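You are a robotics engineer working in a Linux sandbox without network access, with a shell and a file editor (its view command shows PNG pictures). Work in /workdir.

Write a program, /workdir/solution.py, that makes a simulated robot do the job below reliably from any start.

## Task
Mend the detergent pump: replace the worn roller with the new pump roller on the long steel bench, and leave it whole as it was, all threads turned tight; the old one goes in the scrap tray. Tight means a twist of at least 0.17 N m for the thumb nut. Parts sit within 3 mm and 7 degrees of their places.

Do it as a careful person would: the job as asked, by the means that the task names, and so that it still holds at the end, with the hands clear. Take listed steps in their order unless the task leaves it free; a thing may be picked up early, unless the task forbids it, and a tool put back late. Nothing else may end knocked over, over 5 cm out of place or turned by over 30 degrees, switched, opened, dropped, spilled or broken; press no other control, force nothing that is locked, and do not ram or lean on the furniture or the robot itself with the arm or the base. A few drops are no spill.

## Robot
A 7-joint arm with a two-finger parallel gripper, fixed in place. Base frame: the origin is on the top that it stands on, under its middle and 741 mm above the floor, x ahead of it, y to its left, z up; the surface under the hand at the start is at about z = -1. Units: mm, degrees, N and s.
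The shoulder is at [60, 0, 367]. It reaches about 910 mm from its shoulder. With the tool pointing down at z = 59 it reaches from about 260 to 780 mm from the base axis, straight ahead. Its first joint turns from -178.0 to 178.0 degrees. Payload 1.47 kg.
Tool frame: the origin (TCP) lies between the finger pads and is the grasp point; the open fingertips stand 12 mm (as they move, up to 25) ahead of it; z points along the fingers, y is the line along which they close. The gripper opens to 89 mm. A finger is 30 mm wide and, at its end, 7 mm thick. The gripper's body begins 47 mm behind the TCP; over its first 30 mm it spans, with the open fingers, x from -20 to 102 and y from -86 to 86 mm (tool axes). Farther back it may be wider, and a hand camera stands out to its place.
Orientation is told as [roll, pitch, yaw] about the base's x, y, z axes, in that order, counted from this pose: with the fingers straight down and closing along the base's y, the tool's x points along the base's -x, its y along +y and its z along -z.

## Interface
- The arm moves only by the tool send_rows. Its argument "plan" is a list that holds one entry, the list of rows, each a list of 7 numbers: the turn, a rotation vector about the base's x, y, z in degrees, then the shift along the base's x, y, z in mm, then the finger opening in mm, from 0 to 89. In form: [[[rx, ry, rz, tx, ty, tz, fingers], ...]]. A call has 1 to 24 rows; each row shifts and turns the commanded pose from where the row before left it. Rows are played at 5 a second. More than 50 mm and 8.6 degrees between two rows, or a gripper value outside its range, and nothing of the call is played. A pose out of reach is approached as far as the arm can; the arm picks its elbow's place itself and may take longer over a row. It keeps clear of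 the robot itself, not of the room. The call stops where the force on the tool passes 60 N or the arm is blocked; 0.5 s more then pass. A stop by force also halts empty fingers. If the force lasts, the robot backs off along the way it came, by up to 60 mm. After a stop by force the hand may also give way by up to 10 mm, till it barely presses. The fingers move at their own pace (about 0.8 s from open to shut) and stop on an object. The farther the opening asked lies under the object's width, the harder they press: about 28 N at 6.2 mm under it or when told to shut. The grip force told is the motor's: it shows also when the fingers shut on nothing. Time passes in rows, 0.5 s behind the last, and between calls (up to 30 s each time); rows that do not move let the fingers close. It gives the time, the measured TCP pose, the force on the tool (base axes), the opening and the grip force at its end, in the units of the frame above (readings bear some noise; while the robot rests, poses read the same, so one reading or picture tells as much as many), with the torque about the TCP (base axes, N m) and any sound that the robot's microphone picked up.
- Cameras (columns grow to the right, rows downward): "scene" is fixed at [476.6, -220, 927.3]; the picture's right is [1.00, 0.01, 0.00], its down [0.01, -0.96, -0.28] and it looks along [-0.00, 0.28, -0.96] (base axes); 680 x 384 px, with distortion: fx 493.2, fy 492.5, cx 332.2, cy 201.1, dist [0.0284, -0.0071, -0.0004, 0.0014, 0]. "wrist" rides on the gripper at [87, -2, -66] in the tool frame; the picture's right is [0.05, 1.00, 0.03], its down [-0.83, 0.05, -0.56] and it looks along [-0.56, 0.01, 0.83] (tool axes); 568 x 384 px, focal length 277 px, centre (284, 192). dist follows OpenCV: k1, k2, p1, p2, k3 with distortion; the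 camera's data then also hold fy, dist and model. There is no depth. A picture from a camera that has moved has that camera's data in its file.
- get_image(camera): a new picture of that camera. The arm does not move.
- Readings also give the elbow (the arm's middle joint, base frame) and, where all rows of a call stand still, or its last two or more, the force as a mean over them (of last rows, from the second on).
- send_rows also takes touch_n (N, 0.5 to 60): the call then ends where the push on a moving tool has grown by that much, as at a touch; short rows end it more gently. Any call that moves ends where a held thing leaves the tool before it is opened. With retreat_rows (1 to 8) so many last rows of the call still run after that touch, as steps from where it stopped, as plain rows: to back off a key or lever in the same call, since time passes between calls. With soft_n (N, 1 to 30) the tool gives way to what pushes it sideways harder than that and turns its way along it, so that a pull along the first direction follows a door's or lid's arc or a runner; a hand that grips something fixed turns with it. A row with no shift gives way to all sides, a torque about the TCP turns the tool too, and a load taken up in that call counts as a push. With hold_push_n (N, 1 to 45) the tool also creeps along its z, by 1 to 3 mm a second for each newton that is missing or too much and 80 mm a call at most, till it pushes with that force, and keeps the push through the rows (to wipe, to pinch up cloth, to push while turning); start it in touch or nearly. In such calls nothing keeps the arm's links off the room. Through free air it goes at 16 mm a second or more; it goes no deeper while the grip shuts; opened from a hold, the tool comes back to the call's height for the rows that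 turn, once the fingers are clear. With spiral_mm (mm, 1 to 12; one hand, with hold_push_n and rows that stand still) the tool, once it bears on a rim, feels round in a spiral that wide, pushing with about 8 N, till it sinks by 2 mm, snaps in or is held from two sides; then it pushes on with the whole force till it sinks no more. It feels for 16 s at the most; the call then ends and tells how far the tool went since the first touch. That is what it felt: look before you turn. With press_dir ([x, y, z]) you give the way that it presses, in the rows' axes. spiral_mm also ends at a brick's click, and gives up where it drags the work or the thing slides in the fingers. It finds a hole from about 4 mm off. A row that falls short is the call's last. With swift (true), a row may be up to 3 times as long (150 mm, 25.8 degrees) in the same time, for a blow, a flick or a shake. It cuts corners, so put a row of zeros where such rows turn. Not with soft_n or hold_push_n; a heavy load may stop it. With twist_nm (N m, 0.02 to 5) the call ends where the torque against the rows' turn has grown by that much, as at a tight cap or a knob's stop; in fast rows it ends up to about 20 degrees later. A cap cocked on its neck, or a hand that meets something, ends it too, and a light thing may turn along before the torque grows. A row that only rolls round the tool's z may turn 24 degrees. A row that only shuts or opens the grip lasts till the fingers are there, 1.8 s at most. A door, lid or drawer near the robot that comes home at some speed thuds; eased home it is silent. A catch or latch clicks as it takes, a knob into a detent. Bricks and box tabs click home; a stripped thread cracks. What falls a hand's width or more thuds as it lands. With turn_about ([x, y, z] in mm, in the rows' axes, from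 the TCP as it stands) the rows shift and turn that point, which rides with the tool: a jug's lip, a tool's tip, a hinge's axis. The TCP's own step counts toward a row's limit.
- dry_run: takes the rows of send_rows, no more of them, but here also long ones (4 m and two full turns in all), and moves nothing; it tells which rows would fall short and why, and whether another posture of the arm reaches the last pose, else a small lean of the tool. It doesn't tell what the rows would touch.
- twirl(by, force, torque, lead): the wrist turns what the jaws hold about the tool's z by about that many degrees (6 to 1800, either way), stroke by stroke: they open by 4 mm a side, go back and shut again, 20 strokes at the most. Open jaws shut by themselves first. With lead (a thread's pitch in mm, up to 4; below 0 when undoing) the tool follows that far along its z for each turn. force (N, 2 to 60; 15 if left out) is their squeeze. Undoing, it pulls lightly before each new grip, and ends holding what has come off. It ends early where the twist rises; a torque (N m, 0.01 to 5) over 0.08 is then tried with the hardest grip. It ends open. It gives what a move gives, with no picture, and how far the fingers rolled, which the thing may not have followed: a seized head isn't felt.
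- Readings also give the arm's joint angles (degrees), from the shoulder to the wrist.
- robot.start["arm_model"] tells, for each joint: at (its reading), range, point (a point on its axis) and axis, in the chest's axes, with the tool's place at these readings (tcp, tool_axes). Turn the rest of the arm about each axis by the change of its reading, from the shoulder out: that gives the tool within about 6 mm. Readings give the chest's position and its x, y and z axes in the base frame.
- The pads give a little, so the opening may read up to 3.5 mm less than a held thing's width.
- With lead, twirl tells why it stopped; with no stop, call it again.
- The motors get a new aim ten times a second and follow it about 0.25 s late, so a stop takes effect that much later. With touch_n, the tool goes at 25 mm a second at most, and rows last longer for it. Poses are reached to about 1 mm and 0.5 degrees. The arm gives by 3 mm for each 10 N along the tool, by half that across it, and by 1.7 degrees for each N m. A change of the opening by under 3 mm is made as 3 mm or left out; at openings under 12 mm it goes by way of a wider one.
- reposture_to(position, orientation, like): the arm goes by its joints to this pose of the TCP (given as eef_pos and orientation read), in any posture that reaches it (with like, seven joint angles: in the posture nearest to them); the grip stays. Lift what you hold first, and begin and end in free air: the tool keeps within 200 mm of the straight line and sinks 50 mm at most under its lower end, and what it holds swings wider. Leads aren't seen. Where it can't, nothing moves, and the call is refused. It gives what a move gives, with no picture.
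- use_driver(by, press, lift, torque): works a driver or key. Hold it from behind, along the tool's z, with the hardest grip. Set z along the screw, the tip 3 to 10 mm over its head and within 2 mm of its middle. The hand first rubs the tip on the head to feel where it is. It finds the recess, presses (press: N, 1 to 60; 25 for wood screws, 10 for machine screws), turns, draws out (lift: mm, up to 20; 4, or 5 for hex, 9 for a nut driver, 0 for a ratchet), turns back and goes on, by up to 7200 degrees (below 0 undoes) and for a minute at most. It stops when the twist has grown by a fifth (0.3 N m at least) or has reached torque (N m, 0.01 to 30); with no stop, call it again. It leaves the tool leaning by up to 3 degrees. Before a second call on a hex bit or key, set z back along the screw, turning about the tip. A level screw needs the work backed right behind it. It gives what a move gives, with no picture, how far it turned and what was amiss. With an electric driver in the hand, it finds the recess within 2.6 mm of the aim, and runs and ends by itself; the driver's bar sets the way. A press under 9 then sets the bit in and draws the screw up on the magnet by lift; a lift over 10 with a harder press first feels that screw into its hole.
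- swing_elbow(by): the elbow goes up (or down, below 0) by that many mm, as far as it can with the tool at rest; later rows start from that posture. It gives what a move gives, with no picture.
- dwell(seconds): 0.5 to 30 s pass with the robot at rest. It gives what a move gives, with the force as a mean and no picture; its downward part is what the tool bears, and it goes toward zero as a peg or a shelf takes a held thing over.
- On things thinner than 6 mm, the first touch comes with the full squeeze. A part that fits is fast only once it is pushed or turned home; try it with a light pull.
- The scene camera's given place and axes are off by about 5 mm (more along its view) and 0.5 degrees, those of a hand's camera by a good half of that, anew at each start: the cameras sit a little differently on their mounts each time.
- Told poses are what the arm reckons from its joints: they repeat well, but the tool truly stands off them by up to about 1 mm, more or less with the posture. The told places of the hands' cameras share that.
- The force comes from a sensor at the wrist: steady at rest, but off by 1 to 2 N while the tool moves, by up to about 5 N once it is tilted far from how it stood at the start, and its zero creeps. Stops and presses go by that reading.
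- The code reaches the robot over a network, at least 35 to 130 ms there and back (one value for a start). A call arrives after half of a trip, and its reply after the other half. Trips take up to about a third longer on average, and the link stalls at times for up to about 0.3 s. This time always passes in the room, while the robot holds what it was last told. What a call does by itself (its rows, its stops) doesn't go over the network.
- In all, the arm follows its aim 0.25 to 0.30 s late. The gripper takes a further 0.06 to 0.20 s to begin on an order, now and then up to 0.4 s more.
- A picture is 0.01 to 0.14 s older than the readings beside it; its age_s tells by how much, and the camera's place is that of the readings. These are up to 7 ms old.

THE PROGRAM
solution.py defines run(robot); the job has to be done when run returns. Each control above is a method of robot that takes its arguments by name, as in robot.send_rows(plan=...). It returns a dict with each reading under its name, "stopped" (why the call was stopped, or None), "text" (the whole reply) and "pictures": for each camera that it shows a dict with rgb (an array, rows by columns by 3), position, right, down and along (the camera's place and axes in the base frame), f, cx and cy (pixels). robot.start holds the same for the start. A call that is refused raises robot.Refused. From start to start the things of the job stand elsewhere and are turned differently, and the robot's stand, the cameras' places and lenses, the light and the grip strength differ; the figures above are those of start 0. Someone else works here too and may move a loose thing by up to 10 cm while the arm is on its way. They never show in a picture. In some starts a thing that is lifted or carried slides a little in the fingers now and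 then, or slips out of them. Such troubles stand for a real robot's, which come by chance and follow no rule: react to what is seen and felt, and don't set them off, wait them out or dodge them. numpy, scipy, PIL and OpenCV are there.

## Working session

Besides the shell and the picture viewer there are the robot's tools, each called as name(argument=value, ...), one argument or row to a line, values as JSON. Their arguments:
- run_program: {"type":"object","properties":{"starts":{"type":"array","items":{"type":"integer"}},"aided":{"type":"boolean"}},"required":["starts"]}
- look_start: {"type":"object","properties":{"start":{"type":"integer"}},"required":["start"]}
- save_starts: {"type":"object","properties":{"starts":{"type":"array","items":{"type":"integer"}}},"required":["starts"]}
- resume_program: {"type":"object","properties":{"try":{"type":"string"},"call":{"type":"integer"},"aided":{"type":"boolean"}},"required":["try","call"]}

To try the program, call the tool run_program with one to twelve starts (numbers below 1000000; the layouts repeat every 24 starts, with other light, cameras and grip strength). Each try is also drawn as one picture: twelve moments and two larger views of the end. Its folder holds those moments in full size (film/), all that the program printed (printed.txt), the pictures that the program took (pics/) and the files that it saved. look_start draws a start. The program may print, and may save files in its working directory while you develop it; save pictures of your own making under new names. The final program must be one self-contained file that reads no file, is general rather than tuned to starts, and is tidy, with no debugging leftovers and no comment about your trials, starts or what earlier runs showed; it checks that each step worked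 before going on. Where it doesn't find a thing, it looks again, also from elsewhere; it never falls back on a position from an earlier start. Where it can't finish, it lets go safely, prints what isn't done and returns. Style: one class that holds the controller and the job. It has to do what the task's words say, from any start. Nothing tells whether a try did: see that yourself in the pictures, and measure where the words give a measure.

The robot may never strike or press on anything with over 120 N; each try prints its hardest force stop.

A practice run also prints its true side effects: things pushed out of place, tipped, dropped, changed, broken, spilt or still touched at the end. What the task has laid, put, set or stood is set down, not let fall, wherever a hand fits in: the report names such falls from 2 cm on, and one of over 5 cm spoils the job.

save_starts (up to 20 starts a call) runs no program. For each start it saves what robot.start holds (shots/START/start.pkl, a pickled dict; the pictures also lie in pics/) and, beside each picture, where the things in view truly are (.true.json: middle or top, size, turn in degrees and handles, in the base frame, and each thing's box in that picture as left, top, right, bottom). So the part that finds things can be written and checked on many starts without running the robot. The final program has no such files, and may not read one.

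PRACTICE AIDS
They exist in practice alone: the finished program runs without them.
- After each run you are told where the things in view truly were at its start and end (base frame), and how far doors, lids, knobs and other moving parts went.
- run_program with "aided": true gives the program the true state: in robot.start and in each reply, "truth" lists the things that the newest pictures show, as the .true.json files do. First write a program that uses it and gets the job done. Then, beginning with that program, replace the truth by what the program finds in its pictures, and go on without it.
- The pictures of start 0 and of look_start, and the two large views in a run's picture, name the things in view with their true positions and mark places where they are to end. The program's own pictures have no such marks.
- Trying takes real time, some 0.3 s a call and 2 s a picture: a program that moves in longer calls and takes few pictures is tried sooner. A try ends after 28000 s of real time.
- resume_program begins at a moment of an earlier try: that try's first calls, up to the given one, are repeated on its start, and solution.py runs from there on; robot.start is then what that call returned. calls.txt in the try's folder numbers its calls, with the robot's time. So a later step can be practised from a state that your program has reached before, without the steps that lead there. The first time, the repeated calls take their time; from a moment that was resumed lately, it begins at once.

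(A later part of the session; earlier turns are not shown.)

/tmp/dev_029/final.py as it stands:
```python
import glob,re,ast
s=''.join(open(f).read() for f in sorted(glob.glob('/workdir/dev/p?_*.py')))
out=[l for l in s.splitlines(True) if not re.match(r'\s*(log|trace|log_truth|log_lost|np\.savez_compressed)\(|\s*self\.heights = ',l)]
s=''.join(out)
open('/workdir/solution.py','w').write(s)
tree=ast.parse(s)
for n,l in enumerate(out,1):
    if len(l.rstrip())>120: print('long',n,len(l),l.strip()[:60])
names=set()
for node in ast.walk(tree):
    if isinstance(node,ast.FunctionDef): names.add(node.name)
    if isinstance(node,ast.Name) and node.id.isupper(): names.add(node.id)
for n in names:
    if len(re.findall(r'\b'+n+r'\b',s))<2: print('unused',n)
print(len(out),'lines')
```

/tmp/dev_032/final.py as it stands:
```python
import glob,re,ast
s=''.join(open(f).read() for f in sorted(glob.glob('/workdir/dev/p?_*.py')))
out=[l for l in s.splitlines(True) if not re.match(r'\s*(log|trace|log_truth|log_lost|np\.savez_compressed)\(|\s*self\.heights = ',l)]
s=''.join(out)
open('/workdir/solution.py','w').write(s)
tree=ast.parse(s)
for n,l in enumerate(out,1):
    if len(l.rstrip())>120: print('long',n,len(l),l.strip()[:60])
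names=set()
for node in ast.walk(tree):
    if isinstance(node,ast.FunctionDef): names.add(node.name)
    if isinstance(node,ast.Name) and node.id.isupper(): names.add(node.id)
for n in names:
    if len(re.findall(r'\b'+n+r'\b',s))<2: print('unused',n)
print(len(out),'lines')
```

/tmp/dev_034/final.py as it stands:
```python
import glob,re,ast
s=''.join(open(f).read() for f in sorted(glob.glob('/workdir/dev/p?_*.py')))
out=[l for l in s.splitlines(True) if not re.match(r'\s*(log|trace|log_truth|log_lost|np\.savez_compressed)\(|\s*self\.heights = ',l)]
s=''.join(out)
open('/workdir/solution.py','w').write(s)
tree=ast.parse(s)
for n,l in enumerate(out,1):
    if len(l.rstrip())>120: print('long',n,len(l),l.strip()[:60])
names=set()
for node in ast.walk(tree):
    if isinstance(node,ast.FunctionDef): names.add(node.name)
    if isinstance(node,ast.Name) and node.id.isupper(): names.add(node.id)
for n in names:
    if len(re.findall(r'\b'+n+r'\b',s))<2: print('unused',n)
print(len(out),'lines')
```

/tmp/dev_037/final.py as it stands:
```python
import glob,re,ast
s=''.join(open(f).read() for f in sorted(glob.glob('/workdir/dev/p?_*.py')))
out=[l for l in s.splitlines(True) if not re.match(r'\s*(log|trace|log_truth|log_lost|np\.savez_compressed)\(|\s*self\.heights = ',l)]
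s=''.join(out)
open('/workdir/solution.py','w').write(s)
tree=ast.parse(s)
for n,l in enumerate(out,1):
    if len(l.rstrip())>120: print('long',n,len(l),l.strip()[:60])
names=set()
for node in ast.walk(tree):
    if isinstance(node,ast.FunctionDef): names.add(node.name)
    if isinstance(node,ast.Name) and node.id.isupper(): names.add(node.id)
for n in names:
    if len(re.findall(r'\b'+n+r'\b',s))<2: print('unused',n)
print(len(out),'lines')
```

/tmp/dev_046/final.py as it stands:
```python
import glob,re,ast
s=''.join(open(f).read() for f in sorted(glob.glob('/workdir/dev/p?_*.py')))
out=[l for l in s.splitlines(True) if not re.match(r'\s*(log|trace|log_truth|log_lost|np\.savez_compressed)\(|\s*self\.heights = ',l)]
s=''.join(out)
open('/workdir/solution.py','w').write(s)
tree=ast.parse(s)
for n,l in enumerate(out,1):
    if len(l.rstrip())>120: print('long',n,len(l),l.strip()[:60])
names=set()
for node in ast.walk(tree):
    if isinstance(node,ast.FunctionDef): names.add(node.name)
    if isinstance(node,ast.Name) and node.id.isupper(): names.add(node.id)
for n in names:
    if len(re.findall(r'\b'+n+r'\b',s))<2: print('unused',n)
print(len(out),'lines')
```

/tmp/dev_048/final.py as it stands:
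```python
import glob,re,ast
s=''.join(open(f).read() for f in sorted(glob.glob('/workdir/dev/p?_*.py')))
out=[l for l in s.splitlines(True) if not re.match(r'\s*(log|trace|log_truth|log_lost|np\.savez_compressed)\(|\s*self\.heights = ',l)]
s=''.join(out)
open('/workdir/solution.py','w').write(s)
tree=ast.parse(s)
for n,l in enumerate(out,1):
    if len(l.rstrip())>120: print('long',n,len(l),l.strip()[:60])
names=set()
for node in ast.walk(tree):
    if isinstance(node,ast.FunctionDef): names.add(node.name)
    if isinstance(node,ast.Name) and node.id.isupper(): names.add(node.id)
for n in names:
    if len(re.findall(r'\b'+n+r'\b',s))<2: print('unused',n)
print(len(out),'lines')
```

run_program(
  starts=[144010,144005,144003],
  aided=true,
)

```text
start 144010: the program ran to its end; ended at 972 s after 620 calls; force stops 0; side effects: none; picture: runs/063_start144010/film.png
truly, at the start (base frame, mm): pump roller middle [212.0, 457.0, 50.0], turned 50.0 degrees; pump roller middle [198.0, 496.0, 50.0], turned 50.0 degrees; roller retainer middle [211.0, 485.0, 70.0], turned 50.0 degrees; pump cover middle [216.0, 481.0, 69.0], turned 50.0 degrees; thumb nut middle [177.0, 434.0, 98.0], turned -33.0 degrees; thumb nut middle [255.0, 528.0, 98.0], turned 34.0 degrees; worn roller middle [238.0, 489.0, 50.0], turned 50.0 degrees; scrap tray top [262.0, 625.0, -6.0], turned 71.0 degrees; carbon cartridge middle [298.0, 283.0, 103.0], turned -17.0 degrees; detergent pump middle [224.0, 474.0, 42.0], turned 50.0 degrees; pizza box left front ear middle [538.0, 534.0, -8.0], turned to 0.0 degrees (shut 90.0, open 0.0); pizza box left side middle [457.0, 608.0, -8.0], turned to 0.0 degrees (shut 90.0, open 0.0); scrap tray middle [262.0, 625.0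, 4.0], turned 71.0 degrees; pizza box left back ear middle [378.0, 680.0, -8.0], turned to 0.0 degrees (shut 90.0, open 0.0); pizza box front wall middle [607.0, 610.0, -8.0], turned to -0.0 degrees (shut 90.0, open 0.0); pizza box wall top middle [623.0, 595.0, -8.0], turned to 0.0 degrees (shut 90.0, open 0.0)
truly, at the end (base frame, mm): pump roller middle [212.0, 458.0, 50.0], turned 49.0 degrees; pump roller middle [239.0, 489.0, 50.0], turned 87.0 degrees; pump roller middle [198.0, 497.0, 50.0], turned 49.0 degrees; roller retainer middle [211.0, 485.0, 70.0], turned 49.0 degrees; pump cover middle [216.0, 481.0, 69.0], turned 49.0 degrees; thumb nut middle [176.0, 434.0, 96.0], turned -56.0 degrees; thumb nut middle [256.0, 527.0, 96.0], turned 28.0 degrees; worn roller middle [262.0, 625.0, 6.0], turned 72.0 degrees; scrap tray top [262.0, 625.0, -6.0], turned 71.0 degrees; detergent pump middle [224.0, 474.0, 42.0], turned 49.0 degrees; carbon cartridge middle [298.0, 283.0, 103.0], turned -17.0 degrees; scrap tray middle [262.0, 625.0, 4.0], turned 71.0 degrees; leaflet middle [30.0, 644.0, 123.0], turned 47.0 degrees; pizza box left back ear middle [378.0, 680.0, -8.0], turned to 0.0 degrees (shut 90.0, open 0.0); pizza box left side middle [457.0, 608.0, -8.0], turned to 0.0 degrees (shut 90.0, open 0.0); pizza box left lid wing middle [306.0, 759.0, -8.0], turned to 0.0 degrees (shut 90.0, open 0.0)
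truly, parts that move: pizza box left front ear turns from 90 (shut) to 0 (open) degrees: 0 at the start, 0 to 0 on the way, 0 at the end; pizza box left side turns from 90 (shut) to 0 (open) degrees: 0 at the start, 0 to 0 on the way, 0 at the end; pizza box left back ear turns from 90 (shut) to 0 (open) degrees: 0 at the start, 0 to 0 on the way, 0 at the end; pizza box front wall turns from 90 (shut) to 0 (open) degrees: -0 at the start, -0 to -0 on the way, -0 at the end; pizza box wall top turns from 90 (shut) to 0 (open) degrees: 0 at the start, 0 to 0 on the way, 0 at the end; pizza box left lid wing turns from 90 (shut) to 0 (open) degrees: 0 at the start, 0 to 0 on the way, 0 at the end; pizza box back wall turns from 90 (shut) to 0 (open) degrees: -0 at the start, -0 to -0 on the way, -0 at the end; pizza box lid turns from 90 (shut) to 0 (open) degrees: 0 at the start, 0 to 0 on the way, 0 at the end

start 144005: the program ran to its end; ended at 1007 s after 616 calls; force stops 0; side effects: none; picture: runs/063_start144005/film.png
truly, at the start (base frame, mm): pump roller middle [299.0, -552.0, 51.0], turned -73.0 degrees; pump roller middle [311.0, -591.0, 51.0], turned -73.0 degrees; pump roller middle [236.0, -408.0, 3.0], turned 74.0 degrees; roller retainer middle [322.0, -566.0, 71.0], turned -73.0 degrees; pump cover middle [316.0, -568.0, 70.0], turned -73.0 degrees; thumb nut middle [299.0, -509.0, 99.0], turned -128.0 degrees; thumb nut middle [334.0, -627.0, 98.0], turned -73.0 degrees; worn roller middle [339.0, -561.0, 51.0], turned -73.0 degrees; scrap tray top [261.0, -721.0, -5.0], turned -96.0 degrees; kitchen roll middle [45.0, -432.0, 106.0], turned -136.0 degrees; pivot pin middle [327.0, -312.0, -2.0], turned -171.0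 degrees; draw lever middle [268.0, -272.0, 23.0], turned -78.0 degrees; detergent pump middle [306.0, -571.0, 43.0], turned -73.0 degrees; draw lever middle [361.0, -245.0, 23.0], turned -59.0 degrees; leaflet middle [513.0, -526.0, 124.0], turned -78.0 degrees; draw lever middle [428.0, -225.0, 23.0], turned -54.0 degrees
truly, at the end (base frame, mm): pump roller middle [299.0, -552.0, 51.0], turned -73.0 degrees; pump roller middle [311.0, -592.0, 51.0], turned -73.0 degrees; pump roller middle [339.0, -562.0, 51.0], turned 103.0 degrees; roller retainer middle [322.0, -567.0, 71.0], turned -73.0 degrees; pump cover middle [316.0, -568.0, 70.0], turned -74.0 degrees; thumb nut middle [299.0, -509.0, 98.0], turned -91.0 degrees; thumb nut middle [334.0, -627.0, 98.0], turned -68.0 degrees; worn roller middle [261.0, -720.0, 7.0], turned -84.0 degrees; scrap tray top [261.0, -721.0, -5.0], turned -96.0 degrees; detergent pump middle [306.0, -571.0, 43.0], turned -73.0 degrees; leaflet middle [513.0, -526.0, 124.0], turned -78.0 degrees; scrap tray middle [261.0, -721.0, 5.0], turned -96.0 degrees; dish soap bottle middle [34.0, -595.0, 121.0], turned -59.0 degrees; kitchen roll middle [45.0, -432.0, 106.0], turned -136.0 degrees; pizza box left back ear middle [341.0, -831.0, -7.0], turned to 0.0 degrees (shut 90.0, open 0.0); pizza box left lid wing middle [447.0, -817.0, -7.0], turned to 0.0 degrees (shut 90.0, open 0.0)
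truly, parts that move: pizza box left back ear turns from 90 (shut) to 0 (open) degrees: 0 at the start, 0 to 0 on the way, 0 at the end; pizza box left lid wing turns from 90 (shut) to 0 (open) degrees: 0 at the start, 0 to 0 on the way, 0 at the end; pizza box left side turns from 90 (shut) to 0 (open) degrees: 0 at the start, 0 to 0 on the way, 0 at the end; pizza box left front ear turns from 90 (shut) to 0 (open) degrees: 0 at the start, 0 to 0 on the way, 0 at the end

start 144003: the program ran to its end; ended at 918 s after 575 calls; force stops 0; side effects: none; picture: runs/063_start144003/film.png
truly, at the start (base frame, mm): pump roller middle [154.0, 572.0, 57.0], turned 46.0 degrees; pump roller middle [240.0, 428.0, 10.0], turned 179.0 degrees; pump roller middle [143.0, 612.0, 57.0], turned 46.0 degrees; roller retainer middle [156.0, 599.0, 78.0], turned 46.0 degrees; pump cover middle [160.0, 595.0, 77.0], turned 46.0 degrees; thumb nut middle [117.0, 551.0, 105.0], turned -94.0 degrees; thumb nut middle [203.0, 639.0, 105.0], turned 108.0 degrees; worn roller middle [183.0, 602.0, 57.0], turned 46.0 degrees; scrap tray top [246.0, 731.0, 2.0], turned -171.0 degrees
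truly, at the end (base frame, mm): pump roller middle [155.0, 572.0, 57.0], turned 45.0 degrees; pump roller middle [183.0, 601.0, 57.0], turned -172.0 degrees; pump roller middle [144.0, 612.0, 57.0], turned 45.0 degrees; roller retainer middle [156.0, 599.0, 78.0], turned 45.0 degrees; pump cover middle [160.0, 595.0, 77.0], turned 45.0 degrees; thumb nut middle [117.0, 551.0, 104.0], turned 111.0 degrees; thumb nut middle [204.0, 639.0, 104.0], turned 74.0 degrees; worn roller middle [252.0, 736.0, 14.0], turned 26.0 degrees; scrap tray top [247.0, 731.0, 2.0], turned -171.0 degrees; detergent pump middle [168.0, 587.0, 50.0], turned 45.0 degrees; leaflet middle [-3.0, 707.0, 130.0], turned 55.0 degrees; scrap tray middle [247.0, 731.0, 12.0], turned -171.0 degrees; pizza box left back ear middle [338.0, 790.0, -1.0], turned to 0.0 degrees (shut 90.0, open 0.0); pizza box left lid wing middle [255.0, 858.0, -1.0], turned to 0.0 degrees (shut 90.0, open 0.0); pizza box left side middle [426.0, 728.0, -1.0], turned to 0.0 degrees (shut 90.0, open 0.0); pivot pin middle [-41.0, 442.0, 4.0], turned -35.0 degrees
truly, parts that move: pizza box left front ear turns from 90 (shut) to 0 (open) degrees: 0 at the start, 0 to 0 on the way, 0 at the end; pizza box left side turns from 90 (shut) to 0 (open) degrees: 0 at the start, 0 to 0 on the way, 0 at the end; pizza box left back ear turns from 90 (shut) to 0 (open) degrees: 0 at the start, 0 to 0 on the way, 0 at the end; pizza box left lid wing turns from 90 (shut) to 0 (open) degrees: 0 at the start, 0 to 0 on the way, 0 at the end; pizza box back wall turns from 90 (shut) to 0 (open) degrees: -0 at the start, -0 to -0 on the way, -0 at the end; pizza box lid turns from 90 (shut) to 0 (open) degrees: 0 at the start, 0 to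 0 on the way, 0 at the end
```

```bash
cd /workdir && cp /tmp/solution_060.py solution.py; for s in 144010 144005 144003; do echo == $s; cat runs/063_start$s/printed.txt | head -3; grep "TURNED\|TEST\|MISHAP\|^in place\|^top \|^tighten" runs/063_start$s/log.txt | cut -c1-120; done
```

```text
== 144010
TEST misaim new roller @243
in place new roller 0.78 [-0.14, 0.04, 0.0] -211.81 @271
TEST misplaced @294
in place retainer 0.33 [0.15, -1.34, -0.0] 1.62 @298
MISHAP misplace test: not in place [215.2, 480.1, 131.4] 26.4 @298
in place retainer 0.34 [0.18, -1.52, -0.0] 1.69 @306
TEST misaim retainer @344
in place retainer 0.85 [-0.15, 0.1, 0.0] 0.08 @376
top retainer -0.77 @379
TEST misaim cover @392
turn 0.22 -6.76 TURNED @403
in place cover 0.78 [-0.0, -0.01, -0.0] 0.17 @419
top cover -0.1 @422
tighten [0.0, 0.08, 0.12, -0.01, 0.17, 0.18, 0.08, 0.15, 0.3, 0.2, 0.28, 0.33] [0.3, -4.2, 7.2] @512
top thumb nut -1.2 @518
tighten [0.0, 0.0, -0.06, 0.17, 0.21, 0.2, 0.13, 0.19, 0.26, 0.24, 0.31] [-1.4, -4.6, 7.0] @611
top thumb nut -1.6 @617
== 144005
TEST misaim new roller @245
in place new roller 0.83 [-0.09, -0.05, -0.0] -608.55 @273
TEST misplaced @296
in place retainer 0.37 [0.66, -0.2, -0.0] -2.47 @300
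MISHAP misplace test: not in place [316.1, -568.1, 132.6] 26.4 @300
in place retainer 0.37 [0.53, -0.21, -0.0] -2.31 @308
TEST misaim retainer @347
in place retainer 0.79 [-0.09, 0.05, 0.0] -0.04 @374
top retainer -0.79 @377
TEST misaim cover @390
turn 0.23 -8.76 TURNED @401
in place cover 0.8 [0.04, 0.15, 0.0] 359.49 @417
top cover -0.11 @420
tighten [0.0, 0.02, 0.09, 0.12, 0.17, 0.2, 0.24, 0.25, 0.3] [-1.0, 0.5, 4.2] @510
top thumb nut -1.32 @516
tighten [0.0, 0.13, 0.08, 0.18, 0.2, 0.19, 0.16, 0.13, 0.22, 0.26, 0.25, 0.29] [-0.6, 0.3, 3.6] @607
top thumb nut -1.41 @613
== 144003
TEST misaim new roller @233
in place new roller 0.81 [-0.12, 0.06, 0.0] -27.77 @264
TEST misplaced @287
in place retainer 0.36 [-0.66, 0.73, -0.0] -2.57 @291
MISHAP misplace test: not in place [160.6, 595.3, 139.3] 26.4 @291
in place retainer 0.33 [-0.52, 0.79, -0.0] -2.81 @299
TEST misaim retainer @338
in place retainer 0.82 [-0.13, 0.09, 0.0] -0.53 @365
top retainer -0.54 @368
TEST misaim cover @381
turn 0.13 -7.89 TURNED @392
in place cover 0.83 [-0.06, -0.0, -0.0] 0.25 @408
top cover -0.1 @411
tighten [0.0, 0.11, 0.15, 0.2, 0.16, 0.25, 0.24, 0.34] [-0.5, -4.5, 8.3] @486
top thumb nut -1.2 @492
tighten [0.0, 0.03, 0.07, 0.16, 0.12, 0.23, 0.25, 0.28] [-1.3, -2.4, 4.8] @566
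top thumb nut -1.2 @572
```

```bash
cd /workdir && python3 dev/final.py; cp solution.py /tmp/solution_064.py; rm -rf /tmp/dev_064; cp -r dev /tmp/dev_064; md5sum solution.py; wc -l solution.py; diff /tmp/solution_060.py solution.py; grep -n "log(\|trace(\|truth\|open(\|savez\|TEST" solution.py; awk 'length>120' solution.py | wc -l; ls runs | grep -c "start1440\(01\|06\|08\|09\|11\|12\|15\|16\|19\|20\|22\|23\)"
```

```text
unused __init__
1762 lines
51f420017815435f27a922f9882a2173  solution.py
1762 solution.py
1145c1145
<         return agreed(shares), x[:3], x[5], axes(x)[:, 2]
---
>         return agreed(shares), x[:3], part.yaw + wrap(x[5] - part.yaw, part.period), axes(x)[:, 2]
1213c1213
<         """Looks whether a part is on its seat."""
---
>         """Looks whether a part is on its seat; if not, it counts as lost."""
1218c1218,1219
<         return share > 0.5 and apart(top, home) < 2.5 and abs(askew) <= 5
---
>         part.where = "pump" if share > 0.5 and apart(top, home) < 2.5 and abs(askew) <= 5 else "lost"
>         return part.where == "pump"
1233,1235c1234
<             if apart(centre, self.on_pump(part.seat)) < 12 and self.on_seat(part):
<                 part.where = "pump"
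<             else:
---
>             if apart(centre, self.on_pump(part.seat)) > 12 or not self.on_seat(part):
1287a1287,1288
>         if part.where == "pump":
>             part.where, part.top = "lost", self.on_pump(part.seat)
1347c1348
<         """Sees how the held part sits in the fingers, where it may have slid; true if that is clear."""
---
>         """Sees how the held part sits in the fingers, where it may have slid or turned; true if that is clear."""
1361a1363,1367
>         if self.held.period:
>             turned, (other,) = max((fit(scene, x + [0, 0, 0, 0, turn], spread, (5, 3, 2))
>                                     for turn in range(-15, 16, 3)), key=lambda found: found[1])
>             if other > share + 0.08:
>                 x, share = turned, other
1365a1372,1375
>     def lift(self, shift, touch=30.0):
>         if self.play(self.line(shift, 2.5), touch_n=touch):
>             raise RuntimeError(f"the {self.held.name} did not come up")
> 
1369c1379
<         lift = part.entry + 5 if part.where == "pump" else 10
---
>         height = part.entry + 5 if part.where == "pump" else 10
1371,1372c1381
<         if self.play(self.line(lift * UP, 2.5), touch_n=30.0):
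<             raise RuntimeError(f"the {part.name} did not come up")
---
>         self.lift(height * UP)
1462,1463c1471
<         if self.play(self.line(45 * unit(part.axis + UP), 2.5), touch_n=10.0):
<             raise RuntimeError(f"the {part.name} did not come up")
---
>         self.lift(45 * unit(part.axis + UP), 10.0)
1663a1672
>         """Seats a part. If it stops short: a second aim, then a firmer push, then feeling round."""
1665a1675,1677
>         if self.height_over(self.on_pump(part.seat)) > 1.5:
>             self.lift((part.entry + 5) * UP)
>             self.offer(part)
1671c1683
<             if self.height_over(home) > 2.5:
---
>             if self.height_over(home) > 2.5 or apart(self.held_top(), home) > 4.5:
503:    tones = np.log(view["rgb"] + 5.0)
515:        "white": ramp(light - np.log(around + 5.0), 0.0, 0.3) * ramp(np.ptp(tones, axis=2), 0.35, 0.2),
588:    tones = cv2.GaussianBlur(np.log(view["rgb"] + 20), (0, 0), 0.8)
0
0
```

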